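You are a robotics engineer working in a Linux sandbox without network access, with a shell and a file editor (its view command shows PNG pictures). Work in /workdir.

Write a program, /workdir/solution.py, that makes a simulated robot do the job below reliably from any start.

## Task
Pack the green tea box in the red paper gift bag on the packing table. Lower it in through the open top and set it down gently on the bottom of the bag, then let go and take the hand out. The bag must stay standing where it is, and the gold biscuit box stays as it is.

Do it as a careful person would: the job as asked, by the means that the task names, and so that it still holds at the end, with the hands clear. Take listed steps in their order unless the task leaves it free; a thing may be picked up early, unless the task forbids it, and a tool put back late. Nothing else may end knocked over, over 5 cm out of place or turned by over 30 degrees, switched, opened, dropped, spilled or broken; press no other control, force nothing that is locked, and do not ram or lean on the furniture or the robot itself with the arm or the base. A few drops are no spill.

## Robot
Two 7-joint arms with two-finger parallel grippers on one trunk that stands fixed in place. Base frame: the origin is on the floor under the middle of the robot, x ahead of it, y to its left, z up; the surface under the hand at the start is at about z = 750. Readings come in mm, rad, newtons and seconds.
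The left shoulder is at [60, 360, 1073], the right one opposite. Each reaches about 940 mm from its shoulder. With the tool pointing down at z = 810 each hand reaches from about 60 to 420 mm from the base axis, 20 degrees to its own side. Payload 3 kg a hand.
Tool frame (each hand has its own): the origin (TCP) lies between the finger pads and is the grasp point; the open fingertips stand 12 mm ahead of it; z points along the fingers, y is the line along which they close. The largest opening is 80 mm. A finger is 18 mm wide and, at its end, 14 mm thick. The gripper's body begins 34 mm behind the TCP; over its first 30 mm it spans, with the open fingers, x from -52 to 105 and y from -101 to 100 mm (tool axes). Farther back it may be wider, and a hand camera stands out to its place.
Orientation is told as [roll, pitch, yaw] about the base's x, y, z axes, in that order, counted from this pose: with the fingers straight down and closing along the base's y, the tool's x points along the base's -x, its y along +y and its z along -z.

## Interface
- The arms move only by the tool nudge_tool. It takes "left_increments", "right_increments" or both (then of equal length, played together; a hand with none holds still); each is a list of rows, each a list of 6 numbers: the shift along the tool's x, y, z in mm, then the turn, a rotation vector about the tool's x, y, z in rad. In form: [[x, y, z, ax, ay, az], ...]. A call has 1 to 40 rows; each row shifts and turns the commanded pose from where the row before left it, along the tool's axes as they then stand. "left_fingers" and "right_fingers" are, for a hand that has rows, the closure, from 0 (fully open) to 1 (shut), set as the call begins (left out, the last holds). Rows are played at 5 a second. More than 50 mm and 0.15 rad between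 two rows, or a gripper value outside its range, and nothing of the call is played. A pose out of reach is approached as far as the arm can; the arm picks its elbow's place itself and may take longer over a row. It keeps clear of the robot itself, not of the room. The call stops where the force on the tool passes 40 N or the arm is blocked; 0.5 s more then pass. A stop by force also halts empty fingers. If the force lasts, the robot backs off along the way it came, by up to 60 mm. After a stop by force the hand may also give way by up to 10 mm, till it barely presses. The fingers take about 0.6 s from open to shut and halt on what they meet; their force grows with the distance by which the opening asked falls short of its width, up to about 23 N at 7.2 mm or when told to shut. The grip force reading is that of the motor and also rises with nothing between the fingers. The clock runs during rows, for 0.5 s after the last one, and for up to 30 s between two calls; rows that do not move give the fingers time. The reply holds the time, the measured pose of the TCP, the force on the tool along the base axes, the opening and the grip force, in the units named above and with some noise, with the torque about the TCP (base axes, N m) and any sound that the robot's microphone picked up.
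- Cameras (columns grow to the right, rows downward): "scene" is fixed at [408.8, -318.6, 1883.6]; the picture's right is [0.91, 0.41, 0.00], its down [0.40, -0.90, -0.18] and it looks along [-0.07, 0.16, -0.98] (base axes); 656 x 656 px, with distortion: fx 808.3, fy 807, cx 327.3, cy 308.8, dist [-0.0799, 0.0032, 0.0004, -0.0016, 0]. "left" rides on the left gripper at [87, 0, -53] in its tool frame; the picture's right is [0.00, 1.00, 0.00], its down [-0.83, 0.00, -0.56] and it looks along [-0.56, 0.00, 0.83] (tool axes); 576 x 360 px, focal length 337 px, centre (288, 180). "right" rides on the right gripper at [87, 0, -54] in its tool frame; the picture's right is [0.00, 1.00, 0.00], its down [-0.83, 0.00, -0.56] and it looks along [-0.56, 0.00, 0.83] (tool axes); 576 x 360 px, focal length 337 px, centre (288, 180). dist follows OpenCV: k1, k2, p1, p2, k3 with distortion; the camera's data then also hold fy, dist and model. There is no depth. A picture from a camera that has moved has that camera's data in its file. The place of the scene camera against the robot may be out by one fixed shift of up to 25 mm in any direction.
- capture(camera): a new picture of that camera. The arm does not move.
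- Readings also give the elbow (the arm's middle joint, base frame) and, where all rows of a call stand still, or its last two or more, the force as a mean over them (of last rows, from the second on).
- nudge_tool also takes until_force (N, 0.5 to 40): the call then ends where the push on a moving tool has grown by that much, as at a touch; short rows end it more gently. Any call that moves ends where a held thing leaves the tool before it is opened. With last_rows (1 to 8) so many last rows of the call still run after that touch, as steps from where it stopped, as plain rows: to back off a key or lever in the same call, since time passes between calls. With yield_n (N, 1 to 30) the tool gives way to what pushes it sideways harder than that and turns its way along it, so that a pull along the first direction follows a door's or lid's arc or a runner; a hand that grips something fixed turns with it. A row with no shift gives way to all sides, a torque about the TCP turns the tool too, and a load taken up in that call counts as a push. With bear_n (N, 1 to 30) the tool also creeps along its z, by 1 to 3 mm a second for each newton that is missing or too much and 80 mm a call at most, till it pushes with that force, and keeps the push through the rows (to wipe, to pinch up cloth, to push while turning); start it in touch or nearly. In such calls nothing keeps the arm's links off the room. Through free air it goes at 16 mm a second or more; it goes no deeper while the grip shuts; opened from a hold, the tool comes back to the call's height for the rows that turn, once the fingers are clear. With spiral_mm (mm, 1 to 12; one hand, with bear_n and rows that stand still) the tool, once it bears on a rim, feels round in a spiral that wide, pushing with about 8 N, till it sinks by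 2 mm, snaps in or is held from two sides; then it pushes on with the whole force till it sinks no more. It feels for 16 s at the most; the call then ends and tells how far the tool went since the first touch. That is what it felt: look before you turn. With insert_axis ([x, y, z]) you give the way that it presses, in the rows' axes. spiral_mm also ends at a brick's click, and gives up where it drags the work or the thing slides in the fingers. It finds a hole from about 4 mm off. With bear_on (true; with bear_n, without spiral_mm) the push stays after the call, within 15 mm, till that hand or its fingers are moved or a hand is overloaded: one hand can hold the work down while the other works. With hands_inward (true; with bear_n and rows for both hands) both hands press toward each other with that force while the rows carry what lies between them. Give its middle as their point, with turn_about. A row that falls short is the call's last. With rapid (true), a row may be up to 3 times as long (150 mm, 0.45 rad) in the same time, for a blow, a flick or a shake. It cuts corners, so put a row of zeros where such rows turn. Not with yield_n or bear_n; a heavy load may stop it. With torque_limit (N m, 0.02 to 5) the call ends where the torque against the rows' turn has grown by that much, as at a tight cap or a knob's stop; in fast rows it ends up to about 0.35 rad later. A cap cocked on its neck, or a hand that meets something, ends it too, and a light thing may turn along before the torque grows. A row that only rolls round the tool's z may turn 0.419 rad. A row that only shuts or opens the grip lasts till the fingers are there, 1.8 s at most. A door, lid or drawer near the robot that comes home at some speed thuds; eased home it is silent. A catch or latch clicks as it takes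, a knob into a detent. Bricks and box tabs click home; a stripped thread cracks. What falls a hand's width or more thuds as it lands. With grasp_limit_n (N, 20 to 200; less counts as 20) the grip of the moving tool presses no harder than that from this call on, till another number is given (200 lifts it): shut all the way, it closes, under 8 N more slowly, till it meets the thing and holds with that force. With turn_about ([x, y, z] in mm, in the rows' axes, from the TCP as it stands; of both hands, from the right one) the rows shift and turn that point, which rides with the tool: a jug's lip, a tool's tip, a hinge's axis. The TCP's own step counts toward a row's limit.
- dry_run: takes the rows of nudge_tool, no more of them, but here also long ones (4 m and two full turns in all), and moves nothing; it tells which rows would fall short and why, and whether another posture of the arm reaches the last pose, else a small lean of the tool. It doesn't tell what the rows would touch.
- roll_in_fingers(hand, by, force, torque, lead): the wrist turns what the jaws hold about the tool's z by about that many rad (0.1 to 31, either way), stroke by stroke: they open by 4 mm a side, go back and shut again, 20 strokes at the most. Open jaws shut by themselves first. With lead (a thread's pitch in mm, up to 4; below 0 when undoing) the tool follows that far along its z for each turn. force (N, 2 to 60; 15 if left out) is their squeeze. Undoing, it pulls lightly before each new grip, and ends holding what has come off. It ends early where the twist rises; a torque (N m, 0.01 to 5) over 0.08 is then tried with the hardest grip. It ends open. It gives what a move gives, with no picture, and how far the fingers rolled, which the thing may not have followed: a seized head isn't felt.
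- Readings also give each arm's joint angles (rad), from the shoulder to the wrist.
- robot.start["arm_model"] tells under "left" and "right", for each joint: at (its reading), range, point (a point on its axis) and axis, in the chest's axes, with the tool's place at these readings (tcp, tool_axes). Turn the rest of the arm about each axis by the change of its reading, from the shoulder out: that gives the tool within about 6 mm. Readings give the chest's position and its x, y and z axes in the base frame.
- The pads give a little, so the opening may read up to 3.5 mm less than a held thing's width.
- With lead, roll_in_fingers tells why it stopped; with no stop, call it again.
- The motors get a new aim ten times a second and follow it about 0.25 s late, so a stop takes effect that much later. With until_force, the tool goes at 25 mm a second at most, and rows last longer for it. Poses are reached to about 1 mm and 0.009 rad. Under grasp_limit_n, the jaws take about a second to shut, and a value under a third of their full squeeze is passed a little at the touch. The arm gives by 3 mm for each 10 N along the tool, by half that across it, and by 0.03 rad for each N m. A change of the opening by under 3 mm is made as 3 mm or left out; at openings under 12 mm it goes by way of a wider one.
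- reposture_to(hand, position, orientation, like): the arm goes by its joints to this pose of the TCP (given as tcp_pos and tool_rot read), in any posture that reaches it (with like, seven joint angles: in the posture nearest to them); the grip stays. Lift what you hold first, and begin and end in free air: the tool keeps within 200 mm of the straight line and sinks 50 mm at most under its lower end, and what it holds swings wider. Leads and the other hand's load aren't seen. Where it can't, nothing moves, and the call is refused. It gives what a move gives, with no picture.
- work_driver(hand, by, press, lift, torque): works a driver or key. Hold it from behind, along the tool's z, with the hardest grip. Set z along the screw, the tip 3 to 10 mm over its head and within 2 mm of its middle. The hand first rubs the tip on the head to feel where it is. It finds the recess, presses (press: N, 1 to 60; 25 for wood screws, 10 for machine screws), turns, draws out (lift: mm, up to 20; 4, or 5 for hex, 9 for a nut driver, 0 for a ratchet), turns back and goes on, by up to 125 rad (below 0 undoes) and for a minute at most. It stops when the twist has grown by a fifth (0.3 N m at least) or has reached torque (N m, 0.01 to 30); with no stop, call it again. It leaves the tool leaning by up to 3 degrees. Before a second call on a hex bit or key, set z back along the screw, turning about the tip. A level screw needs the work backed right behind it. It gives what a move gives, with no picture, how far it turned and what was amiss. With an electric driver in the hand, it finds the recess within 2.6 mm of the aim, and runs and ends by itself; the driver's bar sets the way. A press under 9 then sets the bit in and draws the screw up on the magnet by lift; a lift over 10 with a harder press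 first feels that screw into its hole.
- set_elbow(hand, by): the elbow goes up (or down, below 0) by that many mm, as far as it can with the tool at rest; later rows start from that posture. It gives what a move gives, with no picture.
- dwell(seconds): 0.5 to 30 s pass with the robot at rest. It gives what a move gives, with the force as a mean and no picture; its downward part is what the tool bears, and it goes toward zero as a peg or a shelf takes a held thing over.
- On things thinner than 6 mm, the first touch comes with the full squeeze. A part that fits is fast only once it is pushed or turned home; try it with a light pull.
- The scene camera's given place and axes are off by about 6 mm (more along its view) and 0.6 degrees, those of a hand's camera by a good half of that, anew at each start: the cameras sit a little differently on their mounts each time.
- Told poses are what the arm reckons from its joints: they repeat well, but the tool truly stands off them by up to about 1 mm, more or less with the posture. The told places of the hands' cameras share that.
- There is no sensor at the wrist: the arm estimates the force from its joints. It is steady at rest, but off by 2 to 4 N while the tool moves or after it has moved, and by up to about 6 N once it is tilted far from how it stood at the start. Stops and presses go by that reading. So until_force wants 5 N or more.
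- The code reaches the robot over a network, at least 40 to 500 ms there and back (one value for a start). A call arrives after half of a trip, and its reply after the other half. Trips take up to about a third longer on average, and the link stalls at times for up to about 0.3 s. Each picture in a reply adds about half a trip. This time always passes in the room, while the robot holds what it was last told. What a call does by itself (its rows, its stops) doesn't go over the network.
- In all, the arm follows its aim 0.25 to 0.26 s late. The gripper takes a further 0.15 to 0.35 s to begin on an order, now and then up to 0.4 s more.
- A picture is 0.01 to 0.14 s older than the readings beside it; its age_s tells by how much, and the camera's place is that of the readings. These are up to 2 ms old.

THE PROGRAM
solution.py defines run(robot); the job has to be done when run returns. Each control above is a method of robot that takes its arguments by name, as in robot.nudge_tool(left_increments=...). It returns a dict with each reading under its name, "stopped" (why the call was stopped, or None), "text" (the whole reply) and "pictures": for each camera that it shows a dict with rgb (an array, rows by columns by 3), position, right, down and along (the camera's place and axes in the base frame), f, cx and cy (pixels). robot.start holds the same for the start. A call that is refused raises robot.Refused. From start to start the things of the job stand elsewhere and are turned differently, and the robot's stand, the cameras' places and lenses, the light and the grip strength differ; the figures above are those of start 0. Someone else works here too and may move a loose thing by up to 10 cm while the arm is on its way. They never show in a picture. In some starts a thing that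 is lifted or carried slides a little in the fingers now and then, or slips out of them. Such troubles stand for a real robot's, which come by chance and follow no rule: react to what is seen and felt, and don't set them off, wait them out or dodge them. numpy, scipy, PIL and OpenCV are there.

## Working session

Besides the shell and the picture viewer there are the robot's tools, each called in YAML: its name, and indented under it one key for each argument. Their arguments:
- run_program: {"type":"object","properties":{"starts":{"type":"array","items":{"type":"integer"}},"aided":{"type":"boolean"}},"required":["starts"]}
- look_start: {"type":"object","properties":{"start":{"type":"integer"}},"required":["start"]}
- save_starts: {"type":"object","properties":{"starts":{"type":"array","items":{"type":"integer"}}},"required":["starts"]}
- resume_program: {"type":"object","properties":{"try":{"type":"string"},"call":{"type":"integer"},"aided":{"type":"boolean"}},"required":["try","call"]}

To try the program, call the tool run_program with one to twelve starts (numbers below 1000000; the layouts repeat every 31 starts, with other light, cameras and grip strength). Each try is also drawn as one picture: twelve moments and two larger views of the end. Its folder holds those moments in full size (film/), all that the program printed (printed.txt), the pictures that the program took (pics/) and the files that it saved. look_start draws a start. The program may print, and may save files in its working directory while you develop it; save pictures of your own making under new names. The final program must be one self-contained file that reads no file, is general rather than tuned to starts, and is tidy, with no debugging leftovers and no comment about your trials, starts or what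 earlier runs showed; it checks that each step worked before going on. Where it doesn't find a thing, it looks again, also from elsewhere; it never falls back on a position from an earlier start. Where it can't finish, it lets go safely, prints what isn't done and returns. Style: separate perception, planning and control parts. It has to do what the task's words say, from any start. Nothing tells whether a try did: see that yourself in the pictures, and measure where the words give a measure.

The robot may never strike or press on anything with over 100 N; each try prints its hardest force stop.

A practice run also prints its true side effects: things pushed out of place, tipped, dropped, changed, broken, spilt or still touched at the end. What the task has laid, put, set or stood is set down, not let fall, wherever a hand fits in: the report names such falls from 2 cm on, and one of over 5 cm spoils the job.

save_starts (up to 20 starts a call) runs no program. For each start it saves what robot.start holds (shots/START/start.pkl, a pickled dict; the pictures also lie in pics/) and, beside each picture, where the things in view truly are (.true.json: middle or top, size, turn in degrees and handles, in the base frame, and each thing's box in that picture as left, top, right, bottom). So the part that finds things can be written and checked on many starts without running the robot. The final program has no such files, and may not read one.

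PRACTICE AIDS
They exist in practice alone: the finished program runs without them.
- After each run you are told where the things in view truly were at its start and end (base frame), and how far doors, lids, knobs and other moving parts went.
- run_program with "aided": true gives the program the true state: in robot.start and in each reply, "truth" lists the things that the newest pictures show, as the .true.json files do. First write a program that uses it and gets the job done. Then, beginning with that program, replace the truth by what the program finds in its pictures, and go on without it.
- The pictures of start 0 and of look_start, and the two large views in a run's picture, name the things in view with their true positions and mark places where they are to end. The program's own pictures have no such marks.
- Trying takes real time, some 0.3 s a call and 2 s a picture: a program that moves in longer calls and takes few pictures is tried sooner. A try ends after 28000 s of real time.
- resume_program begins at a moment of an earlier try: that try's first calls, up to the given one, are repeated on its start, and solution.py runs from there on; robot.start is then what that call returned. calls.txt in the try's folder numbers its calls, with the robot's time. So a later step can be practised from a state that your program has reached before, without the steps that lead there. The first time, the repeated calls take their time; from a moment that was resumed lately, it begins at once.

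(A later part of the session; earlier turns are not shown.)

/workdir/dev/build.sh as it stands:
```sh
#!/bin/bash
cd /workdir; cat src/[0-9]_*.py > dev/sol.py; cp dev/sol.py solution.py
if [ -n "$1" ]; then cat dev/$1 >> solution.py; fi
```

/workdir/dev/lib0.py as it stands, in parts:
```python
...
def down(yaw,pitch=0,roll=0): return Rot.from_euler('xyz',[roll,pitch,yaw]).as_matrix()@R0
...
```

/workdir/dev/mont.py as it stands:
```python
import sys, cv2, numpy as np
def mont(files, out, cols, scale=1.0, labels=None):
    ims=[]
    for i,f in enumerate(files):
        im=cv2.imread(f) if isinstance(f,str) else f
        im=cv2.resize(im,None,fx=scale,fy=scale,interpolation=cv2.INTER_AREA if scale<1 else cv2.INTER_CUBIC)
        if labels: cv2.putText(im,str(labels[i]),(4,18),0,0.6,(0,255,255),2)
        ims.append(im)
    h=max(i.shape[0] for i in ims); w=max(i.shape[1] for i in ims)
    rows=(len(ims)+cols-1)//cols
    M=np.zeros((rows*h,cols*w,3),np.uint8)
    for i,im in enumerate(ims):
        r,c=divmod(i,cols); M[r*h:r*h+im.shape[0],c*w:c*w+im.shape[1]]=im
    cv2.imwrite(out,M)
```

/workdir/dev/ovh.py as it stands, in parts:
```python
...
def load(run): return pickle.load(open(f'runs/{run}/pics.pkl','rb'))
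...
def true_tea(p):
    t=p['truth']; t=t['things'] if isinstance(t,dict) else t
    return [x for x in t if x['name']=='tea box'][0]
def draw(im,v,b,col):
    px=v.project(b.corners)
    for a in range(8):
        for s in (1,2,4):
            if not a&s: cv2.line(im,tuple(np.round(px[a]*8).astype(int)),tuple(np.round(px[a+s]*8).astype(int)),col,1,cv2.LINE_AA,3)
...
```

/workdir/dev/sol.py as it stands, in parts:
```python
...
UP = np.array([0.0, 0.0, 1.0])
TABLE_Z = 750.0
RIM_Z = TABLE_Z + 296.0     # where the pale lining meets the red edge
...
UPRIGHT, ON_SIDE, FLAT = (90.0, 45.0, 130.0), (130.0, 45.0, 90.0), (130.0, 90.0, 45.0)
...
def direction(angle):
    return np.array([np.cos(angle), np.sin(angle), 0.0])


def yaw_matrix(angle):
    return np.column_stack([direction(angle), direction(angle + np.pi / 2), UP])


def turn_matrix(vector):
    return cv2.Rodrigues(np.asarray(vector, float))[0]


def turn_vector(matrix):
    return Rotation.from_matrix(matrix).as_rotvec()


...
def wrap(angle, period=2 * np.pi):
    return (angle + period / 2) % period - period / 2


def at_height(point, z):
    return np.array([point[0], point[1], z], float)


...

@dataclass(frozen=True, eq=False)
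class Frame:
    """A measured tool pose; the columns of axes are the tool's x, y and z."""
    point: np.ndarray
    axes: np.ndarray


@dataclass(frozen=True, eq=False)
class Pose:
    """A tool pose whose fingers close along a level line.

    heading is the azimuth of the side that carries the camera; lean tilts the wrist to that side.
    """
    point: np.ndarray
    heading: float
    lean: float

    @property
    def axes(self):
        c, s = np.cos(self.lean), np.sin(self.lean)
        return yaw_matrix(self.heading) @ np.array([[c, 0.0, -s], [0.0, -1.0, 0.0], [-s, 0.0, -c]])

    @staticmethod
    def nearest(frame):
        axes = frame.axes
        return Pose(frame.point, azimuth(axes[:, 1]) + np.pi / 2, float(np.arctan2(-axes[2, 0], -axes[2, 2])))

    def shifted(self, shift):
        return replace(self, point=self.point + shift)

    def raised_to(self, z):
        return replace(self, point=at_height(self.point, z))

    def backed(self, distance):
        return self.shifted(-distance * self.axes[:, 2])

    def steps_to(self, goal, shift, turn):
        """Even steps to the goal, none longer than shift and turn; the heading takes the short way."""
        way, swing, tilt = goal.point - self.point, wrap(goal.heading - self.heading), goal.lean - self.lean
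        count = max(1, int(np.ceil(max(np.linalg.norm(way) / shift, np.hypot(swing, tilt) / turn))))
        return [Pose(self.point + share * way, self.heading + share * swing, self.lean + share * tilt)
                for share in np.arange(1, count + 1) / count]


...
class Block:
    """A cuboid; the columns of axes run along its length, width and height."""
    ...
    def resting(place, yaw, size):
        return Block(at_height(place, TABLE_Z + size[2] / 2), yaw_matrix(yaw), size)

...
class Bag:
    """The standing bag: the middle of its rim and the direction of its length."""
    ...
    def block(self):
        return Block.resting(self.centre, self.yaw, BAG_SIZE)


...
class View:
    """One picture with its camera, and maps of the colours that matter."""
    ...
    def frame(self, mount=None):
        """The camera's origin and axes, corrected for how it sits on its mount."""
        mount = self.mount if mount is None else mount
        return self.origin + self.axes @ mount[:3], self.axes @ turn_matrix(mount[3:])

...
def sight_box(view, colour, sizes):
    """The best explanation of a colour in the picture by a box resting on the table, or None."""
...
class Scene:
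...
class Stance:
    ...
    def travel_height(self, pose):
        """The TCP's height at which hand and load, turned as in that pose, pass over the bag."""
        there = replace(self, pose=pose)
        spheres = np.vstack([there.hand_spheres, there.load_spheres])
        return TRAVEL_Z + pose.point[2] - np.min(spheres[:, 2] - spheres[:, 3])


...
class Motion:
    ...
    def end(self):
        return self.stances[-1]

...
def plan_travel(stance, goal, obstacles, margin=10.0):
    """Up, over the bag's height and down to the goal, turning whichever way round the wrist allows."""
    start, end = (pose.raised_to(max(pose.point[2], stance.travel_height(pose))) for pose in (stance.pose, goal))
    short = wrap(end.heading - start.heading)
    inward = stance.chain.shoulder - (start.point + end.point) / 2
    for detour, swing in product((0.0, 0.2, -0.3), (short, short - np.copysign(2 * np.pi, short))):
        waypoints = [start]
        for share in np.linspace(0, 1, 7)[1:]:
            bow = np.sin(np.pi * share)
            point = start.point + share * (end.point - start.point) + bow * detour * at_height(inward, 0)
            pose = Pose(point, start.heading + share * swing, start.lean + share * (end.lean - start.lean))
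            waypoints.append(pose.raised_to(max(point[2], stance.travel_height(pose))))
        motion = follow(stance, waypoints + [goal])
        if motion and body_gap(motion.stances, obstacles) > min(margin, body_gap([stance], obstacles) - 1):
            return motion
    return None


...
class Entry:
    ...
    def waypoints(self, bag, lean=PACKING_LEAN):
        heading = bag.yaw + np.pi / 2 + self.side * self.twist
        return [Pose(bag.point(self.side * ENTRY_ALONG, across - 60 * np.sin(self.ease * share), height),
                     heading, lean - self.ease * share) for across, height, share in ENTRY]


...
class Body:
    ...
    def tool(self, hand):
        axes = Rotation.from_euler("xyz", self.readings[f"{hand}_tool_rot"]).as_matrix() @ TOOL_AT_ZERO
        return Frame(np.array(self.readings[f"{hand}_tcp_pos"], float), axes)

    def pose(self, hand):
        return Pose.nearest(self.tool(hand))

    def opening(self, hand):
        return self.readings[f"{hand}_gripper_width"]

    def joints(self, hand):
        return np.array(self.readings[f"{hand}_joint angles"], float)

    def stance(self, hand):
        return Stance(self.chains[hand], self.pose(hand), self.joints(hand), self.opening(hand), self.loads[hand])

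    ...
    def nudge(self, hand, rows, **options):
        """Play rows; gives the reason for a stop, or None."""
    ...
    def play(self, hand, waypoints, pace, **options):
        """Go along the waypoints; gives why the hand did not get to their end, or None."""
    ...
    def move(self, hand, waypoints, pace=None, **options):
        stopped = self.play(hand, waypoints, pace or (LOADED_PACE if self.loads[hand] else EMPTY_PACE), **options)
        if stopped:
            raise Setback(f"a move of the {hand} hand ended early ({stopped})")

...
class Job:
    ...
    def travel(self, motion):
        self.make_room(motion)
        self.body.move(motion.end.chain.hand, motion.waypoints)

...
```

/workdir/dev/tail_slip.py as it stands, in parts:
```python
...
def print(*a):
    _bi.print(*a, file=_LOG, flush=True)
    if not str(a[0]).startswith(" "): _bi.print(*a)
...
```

resume_program:
  try: "012_start2"
  call: 45
  aided: true

```text
start 2: the program ran to its end; ended at 154 s after 21 calls; force stops 0; side effects: marker black was pushed out of place; picture: runs/020_start2/film.png
truly, at the start (base frame, mm): tea box middle [479.0, -167.0, 815.0], turned -75.0 degrees; red gift bag middle [501.0, -400.0, 883.0]; red cord middle [437.0, -396.0, 1009.0]; red cord middle [582.0, -405.0, 928.0]
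truly, at the end (base frame, mm): tea box middle [428.0, 83.0, 772.0], turned 39.0 degrees; red gift bag middle [501.0, -400.0, 883.0]; marker pen middle [548.0, 142.0, 758.0], turned -31.0 degrees; rubber stamp middle [500.0, 215.0, 789.0], turned -85.0 degrees; biscuit box middle [650.0, -203.0, 815.0], turned -90.0 degrees; ink pad middle [525.0, 332.0, 758.0], turned -90.0 degrees; red cord middle [437.0, -396.0, 1009.0]
([430.0, 85.0, 772.0], 39.0, 90, [750.0, 795.0])
above [392.9  55.5 816.1] [0.6, 1.0, 0.8] [([430.0, 85.0, 772.0], 39.0, 90, [750.0, 795.0])] None
press [392.8  53.7 807.1] [-2.0, 1.1, 7.4] [([430.0, 85.0, 772.0], 39.0, 90, [750.0, 795.0])] None
5 [389.4  51.5 806.7] [2.1, 0.5, 7.6] [([429.0, 85.0, 773.0], 38.0, 90, [750.0, 797.0])] None
10 [386.7  48.6 806.2] [-0.4, 6.1, 22.4] [([428.0, 83.0, 773.0], 38.0, 90, [750.0, 797.0])] None
15 [382.3  46.4 802.7] [0.8, 1.3, 0.1] [([428.0, 83.0, 772.0], 39.0, 90, [750.0, 795.0])] None
20 [378.4  43.3 801.6] [0.5, -1.2, 0.3] [([428.0, 83.0, 772.0], 39.0, 90, [750.0, 795.0])] None
25 [374.8  40.2 800.1] [0.6, -0.6, -0.1] [([428.0, 83.0, 772.0], 39.0, 90, [750.0, 795.0])] None
30 [372.   37.5 798.9] [1.6, -1.4, -0.5] [([428.0, 83.0, 772.0], 39.0, 90, [750.0, 795.0])] None
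35 [368.6  35.2 798.1] [0.0, -0.5, 0.1] [([428.0, 83.0, 772.0], 39.0, 90, [750.0, 795.0])] None
36.0 [368.3  35.5 795. ] [2.1, 0.2, 0.3] [([428.0, 83.0, 772.0], 39.0, 90, [750.0, 795.0])] None
33.5 [368.1  35.  791.8] [-0.2, -2.2, 0.0] [([428.0, 83.0, 772.0], 39.0, 90, [750.0, 795.0])] None
31.0 [367.6  34.3 789.1] [0.9, -1.6, 1.8] [([428.0, 83.0, 772.0], 39.0, 90, [750.0, 795.0])] None
28.5 [367.7  34.7 785.3] [-0.4, -1.8, 0.9] [([428.0, 83.0, 772.0], 39.0, 90, [750.0, 795.0])] None
26.0 [367.   34.3 782.8] [0.4, -0.8, 0.9] [([428.0, 83.0, 772.0], 39.0, 90, [750.0, 795.0])] None
23.5 [366.9  34.2 779.5] [0.7, -1.7, 0.5] [([428.0, 83.0, 772.0], 39.0, 90, [750.0, 795.0])] None
21.0 [367.3  34.2 776.6] [0.6, -1.0, 0.4] [([428.0, 83.0, 772.0], 39.0, 90, [750.0, 795.0])] None
18.5 [366.8  33.5 773.6] [1.0, -1.9, 1.0] [([428.0, 83.0, 772.0], 39.0, 90, [750.0, 795.0])] None
off [351.2  21.2 785.6] [1.6, -1.5, 2.0] [([428.0, 83.0, 772.0], 39.0, 90, [750.0, 795.0])] None
back [315.9  -6.8 851.3] [1.4, -1.2, 1.5] [([428.0, 83.0, 772.0], 39.0, 90, [750.0, 795.0])] None
```

```bash
cd /workdir; cat > dev/tail_flat.py <<'E'

np.set_printoptions(suppress=True, linewidth=200, precision=1)
def _tea(r):
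    t = r.get("truth"); t = t["things"] if isinstance(t, dict) else t
    return [(x['centre'], x['yaw'], x['tilt'], x['foot_top_z']) for x in t if x["name"] == "tea box"]
def run(robot):
    job = Job(robot); body = job.body; hand = "left"
    job.scene = Scene(Bag(np.array([501, -400, RIM_Z]), np.radians(-93)), None, Block.resting((645, -205), np.pi/2, UPRIGHT))
    def show(s): print(s, body.pose(hand).point, body.readings[hand + "_wrist_force"], _tea(body.readings), body.readings["stopped"])
    body.nudge(hand, [[0.0]*6]*4, left_fingers=0.3)
    hd = np.radians(39); first = True
    for D, PRESS in ((7, 7), (4, 7), (10, 7), (13, 7), (2, 7), (7, 5), (7, 9)):
        t = _tea(body.readings)[0]
        if t[3][1] < 800: hd += wrap(np.radians(t[1]) - hd, np.pi)
        d = direction(hd); pivot = at_height(t[0], TABLE_Z) - 45 * d
        tip = np.array([9.0, 0, 12.0])
        def at(e, k, lean):
            p = Pose(pivot - e * d + k * UP, hd, np.radians(lean)); return p.shifted(-p.axes @ tip)
        def arc(th):
            th = np.radians(th); return 45 * np.sin(th) - 7 * np.cos(th) + 7 - D, 45 * np.cos(th) + 7 * np.sin(th)
        if first: job.travel(plan_travel(body.stance(hand), at(-D, 55, 5), [])); first = False
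        else: body.move(hand, [at(-D, 110, 5), at(-D, 55, 5)], (15, .08))
        way = [at(-D, 45 - PRESS, 5)] * 3
        for th in range(5, 40, 5):
            e, k = arc(th); way.append(at(e, k - PRESS * min(1, (50 - th) / 25), 5 - th / 3))
        way += [at(e, 19, -35), at(e + 20, 30, -35)]
        r = body.play(hand, way, (2.6, 0.06)); show(f"D{D} P{PRESS} {r}")
        body.move(hand, [body.pose(hand).backed(30)], (8.0, 0.03))
        t = _tea(body.readings)[0]
        if t[3][1] > 800:
            e = (pivot - t[0]) @ d
            body.move(hand, [at(e + 45, 82, -35), at(e - 15, 90, -35), at(e + 30, 120, -20)], (6, .05)); show("  laid")
E
bash dev/build.sh tail_flat.py
```

```text
(no output)
```

resume_program:
  try: "012_start2"
  call: 45
  aided: true

```text
start 2: the program ran to its end; ended at 267 s after 36 calls; force stops 0; side effects: marker black was pushed out of place; picture: runs/021_start2/film.png
truly, at the start (base frame, mm): tea box middle [479.0, -167.0, 815.0], turned -75.0 degrees; red gift bag middle [501.0, -400.0, 883.0]; red cord middle [437.0, -396.0, 1009.0]; red cord middle [582.0, -405.0, 928.0]
truly, at the end (base frame, mm): tea box middle [410.0, 71.0, 795.0], turned 39.0 degrees; red gift bag middle [501.0, -400.0, 883.0]; marker pen middle [548.0, 142.0, 758.0], turned -31.0 degrees; rubber stamp middle [500.0, 215.0, 789.0], turned -85.0 degrees; ink pad middle [525.0, 332.0, 758.0], turned -90.0 degrees; biscuit box middle [650.0, -203.0, 815.0], turned -90.0 degrees; order card middle [668.0, 315.0, 750.0], its own corners [[635.0, 381.0, 750.0], [626.0, 254.0, 750.0], [701.0, 249.0, 750.0], [710.0, 376.0, 750.0]], 100% lying open; red cord middle [437.0, -396.0, 1009.0]
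D7 P7 None [353.   22.3 785. ] [0.6, -1.9, 1.0] [([439.0, 94.0, 772.0], 39.0, 90, [750.0, 795.0])] None
D4 P7 None [359.3  30.  784.8] [2.0, -1.3, 1.2] [([403.0, 65.0, 795.0], -136.0, 90, [750.0, 840.0])] None
  laid [369.8  37.8 878.4] [1.0, 0.2, -1.2] [([404.0, 66.0, 795.0], 39.0, 90, [750.0, 840.0])] None
D10 P7 None [328.9   5.9 784.6] [1.0, -2.6, 0.9] [([405.0, 66.0, 795.0], -139.0, 90, [750.0, 840.0])] None
  laid [371.   39.4 878.3] [1.1, 0.2, 0.9] [([405.0, 67.0, 795.0], 39.0, 90, [750.0, 840.0])] None
D13 P7 None [332.1   7.6 784.9] [0.7, -1.9, 0.8] [([405.0, 67.0, 795.0], 46.0, 90, [750.0, 840.0])] None
  laid [372.1  39.4 878.6] [0.8, -1.3, -0.9] [([406.0, 67.0, 795.0], 39.0, 90, [750.0, 840.0])] None
D2 P7 None [324.5   1.6 785. ] [1.1, -1.6, 0.1] [([406.0, 67.0, 795.0], 39.0, 90, [750.0, 840.0])] None
  laid [373.   41.  878.4] [0.9, -0.7, -0.6] [([407.0, 68.0, 795.0], 39.0, 90, [750.0, 840.0])] None
D7 P5 None [329.5   5.9 785.1] [0.2, -2.9, -0.1] [([407.0, 68.0, 795.0], 39.0, 90, [750.0, 840.0])] None
  laid [373.9  41.3 878.7] [1.0, -0.7, -0.9] [([409.0, 70.0, 795.0], -141.0, 90, [750.0, 840.0])] None
D7 P9 None [332.3   7.6 783.9] [1.1, -0.6, 1.3] [([409.0, 70.0, 795.0], -141.0, 90, [750.0, 840.0])] None
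  laid [375.8  42.8 878.1] [1.1, -0.9, -0.3] [([410.0, 71.0, 795.0], 39.0, 90, [750.0, 840.0])] None
```

```bash
cd /workdir; cat > dev/tail_flat.py <<'E'

np.set_printoptions(suppress=True, linewidth=200, precision=1)
def _tea(r):
    t = r.get("truth"); t = t["things"] if isinstance(t, dict) else t
    return [(x['centre'], x['yaw'], x['tilt'], x['foot_top_z']) for x in t if x["name"] == "tea box"]
def run(robot):
    job = Job(robot); body = job.body; hand = "left"
    job.scene = Scene(Bag(np.array([501, -400, RIM_Z]), np.radians(-93)), None, Block.resting((645, -205), np.pi/2, UPRIGHT))
    body.nudge(hand, [[0.0]*6]*4, left_fingers=0.3)
    hd = np.radians(39); first = True
    for D, PRESS in ((7, 7), (4, 7)):
        t = _tea(body.readings)[0]
        if t[3][1] > 800: break
        hd += wrap(np.radians(t[1]) - hd, np.pi)
        d = direction(hd); pivot = at_height(t[0], TABLE_Z) - 45 * d
        tip = np.array([9.0, 0, 12.0])
        def show(s):
            t = _tea(body.readings)[0]; th = np.arcsin(min(1, (t[0][2] - 750) / 50.3)) - np.arctan(0.5)
            th2 = np.arcsin(min(1, (t[3][1] - 750) / 100.6)) - np.arctan(0.5)
            pe = (pivot - t[0]) @ d + 45 * np.cos(th2) - 22.5 * np.sin(th2)
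            T = body.tool(hand); c = T.point + T.axes @ tip; e, k = (pivot - c) @ d, c[2] - 750
            dd = -(e - pe) * np.cos(th2) + k * np.sin(th2); hh = (e - pe) * np.sin(th2) + k * np.cos(th2)
            F = np.array(body.readings[hand + "_wrist_force"])
            print(f"{s}: th {np.degrees(th2):.0f} pivot {pe:.1f} tip e{e:.1f} k{k:.1f} on box d{dd:.1f} h{hh:.1f} Fout {F @ d:.1f} Fz {F[2]:.1f}")
        def at(e, k, lean):
            p = Pose(pivot - e * d + k * UP, hd, np.radians(lean)); return p.shifted(-p.axes @ tip)
        def arc(th):
            th = np.radians(th); return 45 * np.sin(th) - 7 * np.cos(th) + 7 - D, 45 * np.cos(th) + 7 * np.sin(th)
        if first: job.travel(plan_travel(body.stance(hand), at(-D, 55, 5), [])); first = False
        else: body.move(hand, [at(-D, 110, 5), at(-D, 55, 5)], (15, .08))
        last = [body.pose(hand)]
        def go(p, pace=(2.6, 0.06)):
            part = [last[0]] + last[0].steps_to(p, *pace); last[0] = p
            body.nudge(hand, [[*map(float, (b.point - a.point) @ a.axes), *map(float, turn_vector(a.axes.T @ b.axes))] for a, b in zip(part, part[1:])])
        go(at(-D, 45 - PRESS, 5)); show("press")
        for th in range(5, 40, 5):
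            e, k = arc(th); go(at(e, k - PRESS * min(1, (50 - th) / 25), 5 - th / 3)); show(th)
        for p in last[0].steps_to(at(e, 19, -35), 4, 1): go(p); show("down")
        go(at(e + 20, 30, -35)); show("off")
        body.move(hand, [body.pose(hand).backed(30)], (8.0, 0.03))
E
bash dev/build.sh tail_flat.py
```

```text
(no output)
```

resume_program:
  try: "012_start2"
  call: 45
  aided: true

```text
start 2: the program ran to its end; ended at 177 s after 38 calls; force stops 0; side effects: marker black was pushed out of place; picture: runs/022_start2/film.png
truly, at the start (base frame, mm): tea box middle [479.0, -167.0, 815.0], turned -75.0 degrees; red gift bag middle [501.0, -400.0, 883.0]; red cord middle [437.0, -396.0, 1009.0]; red cord middle [582.0, -405.0, 928.0]
truly, at the end (base frame, mm): tea box middle [449.0, 102.0, 772.0], turned 39.0 degrees; red gift bag middle [501.0, -400.0, 883.0]; marker pen middle [548.0, 142.0, 758.0], turned -31.0 degrees; rubber stamp middle [500.0, 215.0, 789.0], turned -85.0 degrees; ink pad middle [525.0, 332.0, 758.0], turned -90.0 degrees; biscuit box middle [650.0, -203.0, 815.0], turned -90.0 degrees; red cord middle [437.0, -396.0, 1009.0]; order card middle [668.0, 315.0, 750.0], its own corners [[635.0, 381.0, 750.0], [626.0, 254.0, 750.0], [701.0, 249.0, 750.0], [710.0, 376.0, 750.0]], 100% lying open
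press: th 0 pivot -0.0 tip e-6.6 k44.4 on box d6.6 h44.4 Fout -2.2 Fz 19.7
5: th 0 pivot -0.0 tip e-6.1 k44.6 on box d6.1 h44.6 Fout 5.7 Fz 20.8
10: th 8 pivot 0.0 tip e0.2 k44.7 on box d6.0 h44.3 Fout 1.9 Fz 19.9
15: th 14 pivot -0.6 tip e4.8 k44.5 on box d5.9 h44.5 Fout 0.9 Fz 18.9
20: th 20 pivot -0.4 tip e9.3 k43.8 on box d5.8 h44.5 Fout -0.9 Fz 15.1
25: th 26 pivot -0.3 tip e14.1 k42.4 on box d5.7 h44.4 Fout -2.6 Fz 16.7
30: th 32 pivot -1.1 tip e18.4 k40.6 on box d5.1 h44.8 Fout -4.0 Fz 12.6
35: th 36 pivot -0.2 tip e21.2 k39.4 on box d5.6 h44.5 Fout -3.0 Fz 7.3
down: th 46 pivot -7.8 tip e20.2 k35.0 on box d5.8 h44.4 Fout -1.4 Fz 3.0
down: th 0 pivot -14.1 tip e19.0 k31.7 on box d-33.1 h31.7 Fout 1.7 Fz 1.0
down: th 0 pivot -14.1 tip e19.5 k29.2 on box d-33.6 h29.2 Fout 0.3 Fz 0.7
down: th 0 pivot -14.1 tip e18.9 k26.4 on box d-32.9 h26.4 Fout -0.4 Fz 0.1
down: th 0 pivot -14.1 tip e20.0 k24.4 on box d-34.0 h24.4 Fout 0.1 Fz -0.3
down: th 0 pivot -14.1 tip e19.6 k21.4 on box d-33.7 h21.4 Fout 0.3 Fz 1.5
down: th 0 pivot -14.1 tip e19.7 k18.9 on box d-33.8 h18.9 Fout -1.0 Fz 0.8
off: th 0 pivot -14.1 tip e39.7 k29.9 on box d-53.8 h29.9 Fout -1.3 Fz 1.7
press: th 0 pivot -0.0 tip e-4.0 k44.3 on box d4.0 h44.3 Fout -2.7 Fz 17.7
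5: th 2 pivot 0.6 tip e-2.4 k44.7 on box d4.5 h44.6 Fout 3.9 Fz 16.7
10: th 9 pivot 0.3 tip e2.8 k44.4 on box d4.3 h44.3 Fout 1.8 Fz 18.1
15: th 15 pivot 0.3 tip e7.9 k44.0 on box d4.3 h44.5 Fout -0.1 Fz 15.6
20: th 20 pivot 0.2 tip e11.3 k43.4 on box d4.4 h44.6 Fout -1.4 Fz 15.7
25: th 26 pivot -0.3 tip e16.2 k41.7 on box d3.6 h44.7 Fout -3.7 Fz 13.3
30: th 32 pivot -0.5 tip e20.3 k40.0 on box d3.8 h44.9 Fout -1.3 Fz 8.4
35: th 37 pivot -1.3 tip e22.8 k38.2 on box d3.7 h45.0 Fout -0.7 Fz 4.1
down: th 43 pivot -4.4 tip e22.9 k35.7 on box d4.0 h44.8 Fout -1.4 Fz 3.7
down: th 0 pivot -11.4 tip e21.9 k32.0 on box d-33.3 h32.0 Fout 0.3 Fz 0.0
down: th 0 pivot -11.4 tip e22.2 k29.2 on box d-33.6 h29.2 Fout 0.1 Fz 0.8
down: th 0 pivot -11.4 tip e22.0 k26.8 on box d-33.4 h26.8 Fout -0.3 Fz 0.0
down: th 0 pivot -11.4 tip e21.9 k24.6 on box d-33.3 h24.6 Fout -0.1 Fz 0.1
down: th 0 pivot -11.4 tip e21.8 k21.6 on box d-33.2 h21.7 Fout -1.0 Fz 0.7
down: th 0 pivot -11.4 tip e22.7 k19.3 on box d-34.1 h19.3 Fout -0.6 Fz 1.3
off: th 0 pivot -11.4 tip e42.9 k30.6 on box d-54.3 h30.7 Fout -0.9 Fz 0.4
```

```bash
cd /workdir; python3 - <<'E'
s=open('src/0_head.py').read()
a=s.index('@dataclass(frozen=True, eq=False)\nclass Pose:'); b=s.index('@dataclass(frozen=True, eq=False)\nclass Block:')
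s=s[:a]+'''@dataclass(frozen=True, eq=False)
class Pose:
    """A tool pose, told by how it differs from one with the fingers straight down.

    heading is the azimuth of the side that carries the camera; lean tilts the wrist to that side, and
    roll tilts it to the right of that.
    """
    point: np.ndarray
    heading: float
    lean: float
    roll: float = 0.0

    @property
    def axes(self):
        return yaw_matrix(self.heading) @ turn_matrix([0, self.lean, 0]) @ turn_matrix([np.pi + self.roll, 0, 0])

    @staticmethod
    def of(frame):
        heading, lean, roll = Rotation.from_matrix(frame.axes).as_euler("ZYX")
        return Pose(frame.point, heading, lean, wrap(roll - np.pi))

    def shifted(self, shift):
        return replace(self, point=self.point + shift)

    def raised_to(self, z):
        return replace(self, point=at_height(self.point, z))

    def backed(self, distance):
        return self.shifted(-distance * self.axes[:, 2])

    def towards(self, goal, share, swing):
        """That share of the way to the goal, on which the heading turns by swing in all."""
        return Pose(self.point + share * (goal.point - self.point), self.heading + share * swing,
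                    self.lean + share * (goal.lean - self.lean), self.roll + share * (goal.roll - self.roll))

    def steps_to(self, goal, shift, turn):
        """Even steps to the goal, none longer than shift and turn; the heading takes the short way."""
        swing = wrap(goal.heading - self.heading)
        angle = np.linalg.norm([swing, goal.lean - self.lean, goal.roll - self.roll])
        count = max(1, int(np.ceil(max(np.linalg.norm(goal.point - self.point) / shift, angle / turn))))
        return [self.towards(goal, share, swing) for share in np.arange(1, count + 1) / count]


'''+s[b:]
open('src/0_head.py','w').write(s)
s=open('src/2_planning.py').read()
s=s.replace('''            bow = np.sin(np.pi * share)
            point = start.point + share * (end.point - start.point) + bow * detour * at_height(inward, 0)
            pose = Pose(point, start.heading + share * swing, start.lean + share * (end.lean - start.lean))
            waypoints.append(pose.raised_to(max(point[2], stance.travel_height(pose))))
''','''            pose = start.towards(end, share, swing).shifted(np.sin(np.pi * share) * detour * at_height(inward, 0))
            waypoints.append(pose.raised_to(max(pose.point[2], stance.travel_height(pose))))
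''')
open('src/2_planning.py','w').write(s)
E
sed -i 's/Pose.nearest(/Pose.of(/' src/*.py dev/t_plan.py dev/ovh.py
cat > dev/tail_flat.py <<'E'

np.set_printoptions(suppress=True, linewidth=200, precision=1)
def _tea(r):
    t = r.get("truth"); t = t["things"] if isinstance(t, dict) else t
    return [(x['centre'], x['yaw'], x['tilt'], x['foot_top_z']) for x in t if x["name"] == "tea box"]
def run(robot):
    job = Job(robot); body = job.body; hand = "left"
    job.scene = Scene(Bag(np.array([501, -400, RIM_Z]), np.radians(-93)), None, Block.resting((645, -205), np.pi/2, UPRIGHT))
    body.nudge(hand, [[0.0]*6]*4, left_fingers=0.0)
    out = np.radians(219); first = True
    for R0, PRESS, SQ in ((8, 7, 0), (8, 7, 3.2), (14, 7, 3.2)):
        t = _tea(body.readings)[0]
        if t[3][1] > 800: break
        out += wrap(np.radians(t[1]) - out, np.pi)
        u = direction(out); pivot = at_height(t[0], TABLE_Z) + 49 * u
        tip = np.array([0, -40.0, 12.0]); h = 45 - 80 * np.sin(np.radians(R0))
        def show(s):
            t = _tea(body.readings)[0]
            th2 = np.arcsin(min(1, (t[3][1] - 750) / 100.6)) - np.arctan(0.5)
            pe = (t[0] - pivot) @ u + 45 * np.cos(th2) - 22.5 * np.sin(th2)
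            F = np.array(body.readings[hand + "_wrist_force"])
            print(f"{s}: th {np.degrees(th2):.0f} z{t[0][2]} pivot {pe:.1f} w{body.opening(hand)} Fout {F @ u:.1f} Fz {F[2]:.1f}", body.readings["stopped"])
        def at(th, du, dz, roll):
            a = np.arctan2(h, 90) + np.radians(th); r = np.hypot(h, 90)
            p = Pose(pivot + (du - r * np.cos(a)) * u + (dz + r * np.sin(a)) * UP, out + np.pi / 2, 0.0, np.radians(roll)); return p.shifted(-p.axes @ tip)
        if first: job.travel(plan_travel(body.stance(hand), at(0, -12, 4, -R0), [])); first = False
        else:
            body.move(hand, [at(0, -12, 80, -R0)], (15, .08)); body.nudge(hand, [[0.0]*6]*4, left_fingers=0.0); body.move(hand, [at(0, -12, 4, -R0)], (15, .08))
        last = [body.pose(hand)]
        def go(p, pace=(4, 0.06), **o):
            part = [last[0]] + last[0].steps_to(p, *pace); last[0] = p
            body.nudge(hand, [[*map(float, (b.point - a.point) @ a.axes), *map(float, turn_vector(a.axes.T @ b.axes))] for a, b in zip(part, part[1:])], **o)
        go(at(0, 0, 4, -R0)); show("push")
        go(at(0, 0, -PRESS, -R0)); show("press")
        if SQ: go(at(0, 0, -PRESS, -R0), left_fingers=SQ / 80); show("squeeze")
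        for th in range(6, 78, 6):
            go(at(th, 0, -PRESS * np.clip((45 - th) / 20, 0, 1), min(th, 40 + (th - 40) / 4) - R0)); show(th)
        body.move(hand, [body.pose(hand).backed(40)], (8.0, 0.03)); show("back")
E
bash dev/build.sh; python3 -c "
import sys; sys.path.insert(0,'dev')
from sol import *
p=Pose(np.zeros(3),0.3,0.4); c,s=np.cos(.4),np.sin(.4)
print(np.abs(p.axes-yaw_matrix(.3)@np.array([[c,0,-s],[0,-1,0],[-s,0,-c]])).max()); q=Pose(np.zeros(3),0.,0.,0.3); print(q.axes, Pose.of(Frame(np.zeros(3),Pose(np.zeros(3),2.3,-.4,.3).axes)))"; bash dev/build.sh tail_flat.py
```

```text
1.1279743981251128e-16
[[ 1.00000000e+00 -5.84974887e-17  1.80953938e-17]
 [ 0.00000000e+00 -9.55336489e-01  2.95520207e-01]
 [ 0.00000000e+00 -2.95520207e-01 -9.55336489e-01]] Pose(point=array([0., 0., 0.]), heading=np.float64(2.3), lean=np.float64(-0.40000000000000013), roll=np.float64(0.2999999999999998))
```

resume_program:
  try: "012_start2"
  call: 45
  aided: true

```text
start 2: the program ran to its end; ended at 150 s after 19 calls; force stops 0; side effects: marker black was pushed out of place; picture: runs/023_start2/film.png
truly, at the start (base frame, mm): tea box middle [479.0, -167.0, 815.0], turned -75.0 degrees; red gift bag middle [501.0, -400.0, 883.0]; red cord middle [437.0, -396.0, 1009.0]; red cord middle [582.0, -405.0, 928.0]
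truly, at the end (base frame, mm): tea box middle [369.0, 34.0, 795.0], turned -140.0 degrees; red gift bag middle [501.0, -400.0, 883.0]; marker pen middle [548.0, 142.0, 758.0], turned -31.0 degrees; rubber stamp middle [500.0, 215.0, 789.0], turned -85.0 degrees; ink pad middle [525.0, 332.0, 758.0], turned -90.0 degrees; biscuit box middle [650.0, -203.0, 815.0], turned -90.0 degrees; red cord middle [437.0, -396.0, 1009.0]
push: th 0 z772.0 pivot 0.2 w79.9 Fout -1.6 Fz -0.9 None
press: th 0 z772.0 pivot 0.2 w79.9 Fout -1.7 Fz 15.6 None
6: th 4 z775.0 pivot 0.8 w79.9 Fout -5.5 Fz 15.7 None
12: th 9 z779.0 pivot 1.0 w79.9 Fout -5.0 Fz 16.4 None
18: th 16 z784.0 pivot 1.5 w79.9 Fout -4.7 Fz 15.2 None
24: th 23 z788.0 pivot 1.6 w79.9 Fout -3.0 Fz 16.5 None
30: th 29 z791.0 pivot 0.7 w79.9 Fout -1.3 Fz 12.5 None
36: th 36 z794.0 pivot 0.7 w79.9 Fout -0.1 Fz 7.9 None
42: th 40 z796.0 pivot 1.2 w79.9 Fout -1.7 Fz 2.5 None
48: th 38 z796.0 pivot 7.9 w79.9 Fout -0.6 Fz 1.5 None
54: th 44 z798.0 pivot 8.0 w79.9 Fout -0.4 Fz 3.0 None
60: th 50 z799.0 pivot 7.8 w79.9 Fout 0.1 Fz 2.7 None
66: th 57 z800.0 pivot 7.6 w79.9 Fout 0.7 Fz 3.8 None
72: th 57 z800.0 pivot 13.3 w79.9 Fout 1.2 Fz 7.0 None
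back: th 37 z795.0 pivot 53.0 w79.9 Fout 1.0 Fz 0.4 None
```

```bash
cd /workdir; cat > dev/tail_flat.py <<'E'

np.set_printoptions(suppress=True, linewidth=200, precision=1)
def _tea(r):
    t = r.get("truth"); t = t["things"] if isinstance(t, dict) else t
    return [(x['centre'], x['yaw'], x['tilt'], x['foot_top_z']) for x in t if x["name"] == "tea box"]
def run(robot):
    job = Job(robot); body = job.body; hand = "left"
    job.scene = Scene(Bag(np.array([501, -400, RIM_Z]), np.radians(-93)), None, Block.resting((645, -205), np.pi/2, UPRIGHT))
    body.nudge(hand, [[0.0]*6]*4, left_fingers=0.0)
    out = np.radians(219); first = True; home = np.array([440, 92, 750.])
    R0, PRESS = 9, 7
    for du, dl, dyaw, dz in ((0,0,0,0), (3.5,0,0,0), (-4,0,0,0), (0,6,4,0), (0,-8,-4,0), (0,0,0,2), (0,0,0,-2), (-6,0,0,0)):
        t = _tea(body.readings)[0]
        if t[3][1] > 800: print("not flat"); break
        out += wrap(np.radians(t[1]) - out, np.pi); o = out + np.radians(dyaw)
        u = direction(o); pivot = at_height(t[0], TABLE_Z + dz) + (50 + du) * u + dl * direction(o + np.pi/2)
        tip = np.array([0, -40.0, 12.0]); h = 45 - 80 * np.sin(np.radians(R0))
        def at(th, du, dz, roll):
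            a = np.arctan2(h, 90) + np.radians(th); r = np.hypot(h, 90)
            p = Pose(pivot + (du - r * np.cos(a)) * u + (dz + r * np.sin(a)) * UP, o + np.pi / 2, 0.0, np.radians(roll)); return p.shifted(-p.axes @ tip)
        if first: job.travel(plan_travel(body.stance(hand), at(0, -13, 5, -R0), [])); first = False
        else: body.move(hand, [at(0, -13, 90, -R0), at(0, -13, 5, -R0)], (15, .08))
        way = [at(0, 0, 5, -R0), at(0, 0, -PRESS, -R0), at(0, 0, -PRESS, -R0)]
        way += [at(th, 0, -PRESS * np.clip((48 - th) / 24, 0, 1), min(th, 42 + (th - 42) / 6) - R0) for th in range(6, 78, 6)]
        r = body.play(hand, way, (5.0, 0.06)); F = body.readings[hand + "_wrist_force"]; mid = _tea(body.readings)
        body.move(hand, [body.pose(hand).backed(60)], (8.0, 0.03))
        t = _tea(body.readings)[0]; print((du, dl, dyaw, dz), r, F, mid, "->", t, f"moved {(t[0] - pivot) @ u:.0f}")
        if t[3][1] > 800:
            out += wrap(np.radians(t[1]) - out, np.pi); u = direction(out)
            g = Pose(at_height(t[0], 828), out + np.pi / 2, 0.0)
            body.move(hand, [g.shifted(70 * UP), g], (15, .08)); body.nudge(hand, [[0.0]*6]*5, left_fingers=1.0)
            out = np.radians(219); u = direction(out); e = home + 45 * u
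            def lay(r): return Pose(e + (22.5*np.cos(r) - 78*np.sin(r)) * u + (1 + 22.5*np.sin(r) + 78*np.cos(r)) * UP, out + np.pi/2, 0.0, -r)
            body.move(hand, [g.shifted(3*UP), lay(0), lay(.3), lay(.62)], (10, .08)); body.nudge(hand, [[0.0]*6]*5, left_fingers=0.0)
            body.move(hand, [body.pose(hand).backed(70)], (10.0, 0.03))
E
bash dev/build.sh tail_flat.py
```

```text
(no output)
```

resume_program:
  try: "012_start2"
  call: 45
  aided: true

```text
start 2: the program crashed; ended at 139 s after 6 calls; force stops 0; side effects: marker black was pushed out of place; picture: runs/024_start2/film.png
truly, at the start (base frame, mm): tea box middle [479.0, -167.0, 815.0], turned -75.0 degrees; red gift bag middle [501.0, -400.0, 883.0]; red cord middle [437.0, -396.0, 1009.0]; red cord middle [582.0, -405.0, 928.0]
truly, at the end (base frame, mm): tea box middle [371.0, 36.0, 795.0], turned -140.0 degrees; red gift bag middle [501.0, -400.0, 883.0]; marker pen middle [548.0, 142.0, 758.0], turned -31.0 degrees; rubber stamp middle [500.0, 215.0, 789.0], turned -85.0 degrees; biscuit box middle [650.0, -203.0, 815.0], turned -90.0 degrees; ink pad middle [525.0, 332.0, 758.0], turned -90.0 degrees; red cord middle [437.0, -396.0, 1009.0]
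Traceback (most recent call last):
  File "solution.py", line 1324, in run
    body.move(hand, [body.pose(hand).backed(60)], (8.0, 0.03))
    ~~~~~~~~~^^^^^^^^^^^^^^^^^^^^^^^^^^^^^^^^^^^^^^^^^^^^^^^^^
  File "solution.py", line 1029, in move
    raise Setback(f"a move of the {hand} hand ended early ({stopped})")
<run_path>.Setback: a move of the left hand ended early (the arm fell short)
```

```bash
cd /workdir; python3 - <<'E'
s=open('dev/tail_flat.py').read()
s=s.replace("way += [at(th, 0, -PRESS * np.clip((48 - th) / 24, 0, 1), min(th, 42 + (th - 42) / 6) - R0) for th in range(6, 78, 6)]",
"way += [at(th, 0, dz, roll) for th, dz, roll in ((12,-7,3),(24,-7,15),(36,-4,27),(48,-1,35),(60,0,36),(72,2,36),(86,6,36))]")
s=s.replace("r = body.play(hand, way, (5.0, 0.06));","print(sum(len(a.steps_to(b,5.,.06)) for a,b in zip([body.pose(hand)]+way,way))); r = body.play(hand, way, (5.0, 0.06));")
open('dev/tail_flat.py','w').write(s)
E
bash dev/build.sh tail_flat.py
```

```text
(no output)
```

resume_program:
  try: "012_start2"
  call: 45
  aided: true

```text
start 2: the program crashed; ended at 139 s after 6 calls; force stops 0; side effects: marker black was pushed out of place; picture: runs/025_start2/film.png
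truly, at the start (base frame, mm): tea box middle [479.0, -167.0, 815.0], turned -75.0 degrees; red gift bag middle [501.0, -400.0, 883.0]; red cord middle [437.0, -396.0, 1009.0]; red cord middle [582.0, -405.0, 928.0]
truly, at the end (base frame, mm): tea box middle [369.0, 33.0, 795.0], turned -141.0 degrees; red gift bag middle [501.0, -400.0, 883.0]; marker pen middle [548.0, 142.0, 758.0], turned -31.0 degrees; rubber stamp middle [500.0, 215.0, 789.0], turned -85.0 degrees; biscuit box middle [650.0, -203.0, 815.0], turned -90.0 degrees; ink pad middle [525.0, 332.0, 758.0], turned -90.0 degrees; red cord middle [437.0, -396.0, 1009.0]
37
Traceback (most recent call last):
  File "solution.py", line 1324, in run
    body.move(hand, [body.pose(hand).backed(60)], (8.0, 0.03))
    ~~~~~~~~~^^^^^^^^^^^^^^^^^^^^^^^^^^^^^^^^^^^^^^^^^^^^^^^^^
  File "solution.py", line 1029, in move
    raise Setback(f"a move of the {hand} hand ended early ({stopped})")
<run_path>.Setback: a move of the left hand ended early (the arm fell short)
```

```bash
cd /workdir; python3 - <<'E'
s=open('dev/tail_flat.py').read()
s=s.replace("mid = _tea(body.readings)\n","mid = _tea(body.readings); print(body.pose(hand), way[-1], body.joints(hand).round(2).tolist(), body.readings['text'][-400:])\n")
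s=s.replace("body.move(hand, [body.pose(hand).backed(60)], (8.0, 0.03))","g = body.pose(hand).backed(60); print(body.play(hand, [g], (8.0, 0.03)), body.pose(hand), g, body.joints(hand).round(2).tolist(), body.readings['text'][-400:]); return")
open('dev/tail_x.py','w').write(s)
E
bash dev/build.sh tail_x.py
```

```text
(no output)
```

resume_program:
  try: "012_start2"
  call: 45
  aided: true

```text
start 2: the program ran to its end; ended at 139 s after 6 calls; force stops 0; side effects: marker black was pushed out of place; picture: runs/026_start2/film.png
truly, at the start (base frame, mm): tea box middle [479.0, -167.0, 815.0], turned -75.0 degrees; red gift bag middle [501.0, -400.0, 883.0]; red cord middle [437.0, -396.0, 1009.0]; red cord middle [582.0, -405.0, 928.0]
truly, at the end (base frame, mm): tea box middle [367.0, 32.0, 795.0], turned -141.0 degrees; red gift bag middle [501.0, -400.0, 883.0]; marker pen middle [548.0, 142.0, 758.0], turned -31.0 degrees; rubber stamp middle [500.0, 215.0, 789.0], turned -85.0 degrees; biscuit box middle [650.0, -203.0, 815.0], turned -90.0 degrees; ink pad middle [525.0, 332.0, 758.0], turned -90.0 degrees; red cord middle [437.0, -396.0, 1009.0]
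37
Pose(point=array([341.2,  11.8, 834.4]), heading=np.float64(-0.884592653589793), lean=np.float64(0.002000000000000224), roll=np.float64(0.6259999999999994)) Pose(point=array([340.2,  12.3, 834.2]), heading=np.float64(5.3930673886624785), lean=0.0, roll=np.float64(0.6283185307179586)) [2.86, -1.26, -1.71, 2.38, -1.69, 1.84, -1.97] , 2.687]
right_wrist_force: [-0.4, 1.5, -1.8]
right_torque: [-0.21, 0.01, -0.05]
right_gripper_width: 56.4
right_grip_force: 0.1
right_joint angles: [0.127, -0.487, 0.421, 1.847, 0.192, 1.738, -2.15]
right_elbow: [-25.1, -337.1, 1387.9]
left joints allow a turn about the tool's z of: [1.571, -4.014]
chest position: [-0.1, 0.1, 1072.9]
chest axes: [[1.0, 0.0, 0.0], [0.0, 1.0, 0.0], [0.0, 0.0, 1.0]]
the arm fell short Pose(point=array([329.9,   3.5, 854.8]), heading=np.float64(-0.8845926535897932), lean=np.float64(0.002000000000000224), roll=np.float64(0.625)) Pose(point=array([314.1, -10.5, 883. ]), heading=np.float64(-0.884592653589793), lean=np.float64(0.002000000000000224), roll=np.float64(0.6259999999999994)) [2.86, -1.72, -1.55, 2.39, -1.92, 2.28, -2.04] ]
right_wrist_force: [-0.5, 1.3, -1.7]
right_torque: [-0.19, 0.0, -0.06]
right_gripper_width: 56.4
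right_grip_force: 0.0
right_joint angles: [0.127, -0.487, 0.421, 1.847, 0.192, 1.738, -2.15]
right_elbow: [-25.1, -337.1, 1387.9]
left joints allow a turn about the tool's z of: [1.571, -4.014]
chest position: [-0.1, -0.0, 1072.9]
chest axes: [[1.0, 0.0, 0.0], [0.0, 1.0, 0.0001], [0.0, -0.0001, 1.0]]
```

```bash
cd /workdir; python3 - <<'E'
s=open('dev/tail_flat.py').read()
s=s.replace("body.move(hand, [body.pose(hand).backed(60)], (8.0, 0.03))","p = body.pose(hand); body.move(hand, [replace(p.shifted(45 * UP - 15 * u), roll=0.2)], (10.0, 0.08))")
s=s.replace("home = np.array([440, 92, 750.])","home = np.array([520, 0, 750.])").replace("out = np.radians(219); u = direction(out); e","out = np.radians(180); u = direction(out); e")
s=s.replace("print(sum(len(a.steps_to(b,5.,.06)) for a,b in zip([body.pose(hand)]+way,way))); ","")
s=s.replace("(-6,0,0,0))","(-6,0,0,0), (6,0,0,0))")
s=s.replace('''        if first: job''','''        if first: body.move("right", [Pose(np.array([440, -480, 1326.]), np.radians(-60), 0.0)]); job''')
open('dev/tail_flat.py','w').write(s)
E
bash dev/build.sh tail_flat.py
```

```text
(no output)
```

resume_program:
  try: "012_start2"
  call: 45
  aided: true

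```text
start 2: the program ran to its end; ended at 351 s after 70 calls; force stops 0; side effects: marker black was pushed out of place; picture: runs/027_start2/film.png
truly, at the start (base frame, mm): tea box middle [479.0, -167.0, 815.0], turned -75.0 degrees; red gift bag middle [501.0, -400.0, 883.0]; red cord middle [437.0, -396.0, 1009.0]; red cord middle [582.0, -405.0, 928.0]
truly, at the end (base frame, mm): tea box middle [513.0, -1.0, 772.0], turned 0.0 degrees; red gift bag middle [501.0, -400.0, 883.0]; marker pen middle [548.0, 142.0, 758.0], turned -31.0 degrees; biscuit box middle [650.0, -203.0, 815.0], turned -90.0 degrees; rubber stamp middle [500.0, 215.0, 789.0], turned -85.0 degrees; red cord middle [437.0, -396.0, 1009.0]; ink pad middle [525.0, 332.0, 758.0], turned -90.0 degrees; order card middle [668.0, 315.0, 750.0], its own corners [[635.0, 381.0, 750.0], [626.0, 254.0, 750.0], [701.0, 249.0, 750.0], [710.0, 376.0, 750.0]], 100% lying open; red cord middle [582.0, -405.0, 928.0]
(0, 0, 0, 0) None [0.5, -1.2, 0.1] [([370.0, 37.0, 795.0], 39.0, 90, [750.0, 840.0])] -> ([370.0, 37.0, 795.0], 39.0, 90, [750.0, 840.0]) moved 27
(3.5, 0, 0, 0) None [1.2, -1.5, 0.9] [([431.0, -1.0, 795.0], 180.0, 90, [750.0, 840.0])] -> ([431.0, -1.0, 795.0], 180.0, 90, [750.0, 840.0]) moved 30
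(-4, 0, 0, 0) None [-0.2, -1.2, 1.7] [([438.0, -1.0, 795.0], -179.0, 90, [750.0, 840.0])] -> ([438.0, -1.0, 795.0], -179.0, 90, [750.0, 840.0]) moved 30
(0, 6, 4, 0) None [-0.4, -1.3, 0.0] [([430.0, -5.0, 795.0], -179.0, 90, [750.0, 840.0])] -> ([430.0, -5.0, 795.0], -179.0, 90, [750.0, 840.0]) moved 33
(0, -8, -4, 0) None [-0.4, -2.0, 0.4] [([436.0, 3.0, 795.0], 1.0, 90, [750.0, 840.0])] -> ([436.0, 3.0, 795.0], 1.0, 90, [750.0, 840.0]) moved 29
(0, 0, 0, 2) None [0.4, -2.1, 0.9] [([498.0, -1.0, 772.0], 0.0, 90, [750.0, 795.0])] -> ([498.0, -1.0, 772.0], 0.0, 90, [750.0, 795.0]) moved -35
(0, 0, 0, -2) None [0.8, -0.6, 1.1] [([421.0, -1.0, 795.0], 0.0, 90, [750.0, 840.0])] -> ([421.0, -1.0, 795.0], 0.0, 90, [750.0, 840.0]) moved 27
(-6, 0, 0, 0) None [0.3, -1.4, 1.4] [([440.0, 0.0, 795.0], 0.0, 90, [750.0, 840.0])] -> ([440.0, 0.0, 795.0], 0.0, 90, [750.0, 840.0]) moved 29
(6, 0, 0, 0) None [0.1, -3.1, 1.7] [([429.0, -1.0, 795.0], -180.0, 90, [750.0, 840.0])] -> ([429.0, -1.0, 795.0], -180.0, 90, [750.0, 840.0]) moved 28
```

```bash
cd /workdir; bash dev/build.sh; python3 - <<'E'
import sys; sys.path.insert(0,'dev')
from ovh import *
import glob
names=set()
for r in sorted(glob.glob('runs/012*')):
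    for p in load(r[5:]):
        t=p['truth']; t=t['things'] if isinstance(t,dict) else t
        names|={x['name'] for x in t}
print(names)
E
grep -h "entry side" runs/012*/log.txt | cut -c1-110; python3 dev/ovh.py 012_start12:1 012_start7:1; python3 - <<'E'
import sys; sys.path.insert(0,'dev')
from ovh import *
ims=[]
for run,k in (('012_start12',1),('012_start7',1),('012_start9',5),('012_start2',1)):
    p=load(run)[k]; v=View(p,True,np.zeros(6)); im=np.ascontiguousarray(p['rgb'][...,::-1])
    g=sight_box(v,v.gold,(UPRIGHT,)); t=sight_box(v,v.green,(UPRIGHT,)); draw(im,v,g.block,(255,0,255))
    print(run,g.block.centre,g.match,t.block.centre,true_tea(p)['centre'])
    ims+= [im,cv2.cvtColor((v.gold*255).astype(np.uint8),cv2.COLOR_GRAY2BGR)]
mont(ims,'dev/m.png',2,0.9)
E
```

```text
{'tea box', 'biscuit box', 'rubber stamp', 'ink pad', 'red gift bag', 'red cord', 'marker pen', 'order card'}
    entry side -1 tw5 ease0 rim-0.5 q[0.56, 0.29, -0.05, 2.21, 0.18, 1.01, -2.9]
    entry side -1 tw5 ease0 rim0.8 q[1.05, 0.24, -1.02, 2.44, 0.32, 0.99, -3.22]
    entry side -1 tw5 ease0 rim-2.0 q[0.57, 0.42, 0.1, 2.01, 0.17, 1.05, -2.73]
    entry side -1 tw5 ease0 rim-0.7 q[0.22, 0.14, -0.09, 2.44, 0.14, 0.94, -2.97]
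    entry side -1 tw5 ease0 rim0.5 q[0.43, 0.43, 0.25, 2.01, 0.11, 1.05, -2.67]
    entry side -1 tw5 ease0 rim-0.7 q[-0.24, 0.14, 0.37, 2.44, 0.06, 0.94, -2.91]
    entry side -1 tw5 ease0 rim-0.1 q[0.64, 0.3, -0.43, 2.24, 0.3, 1.03, -2.99]
012_start12 [534.54855551 -71.56429518 815.        ] 0.7879613315529238 [468.68379981 -90.00864205 815.        ] [470.0, -90.0, 815.0]
012_start7 [514.40562359 329.78166782 815.        ] 0.7470386128922715 [376.4566838  328.21624492 815.        ] [378.0, 330.0, 815.0]
012_start9 [651.01929422 -59.24529569 815.        ] 0.8602959618760972 [549.04778272 125.30021151 815.        ] [548.0, 127.0, 815.0]
012_start2 [ 636.17053784 -204.91431     815.        ] 0.6677577174096045 [ 480.02700196 -169.05386076  815.        ] [479.0, -167.0, 815.0]
```

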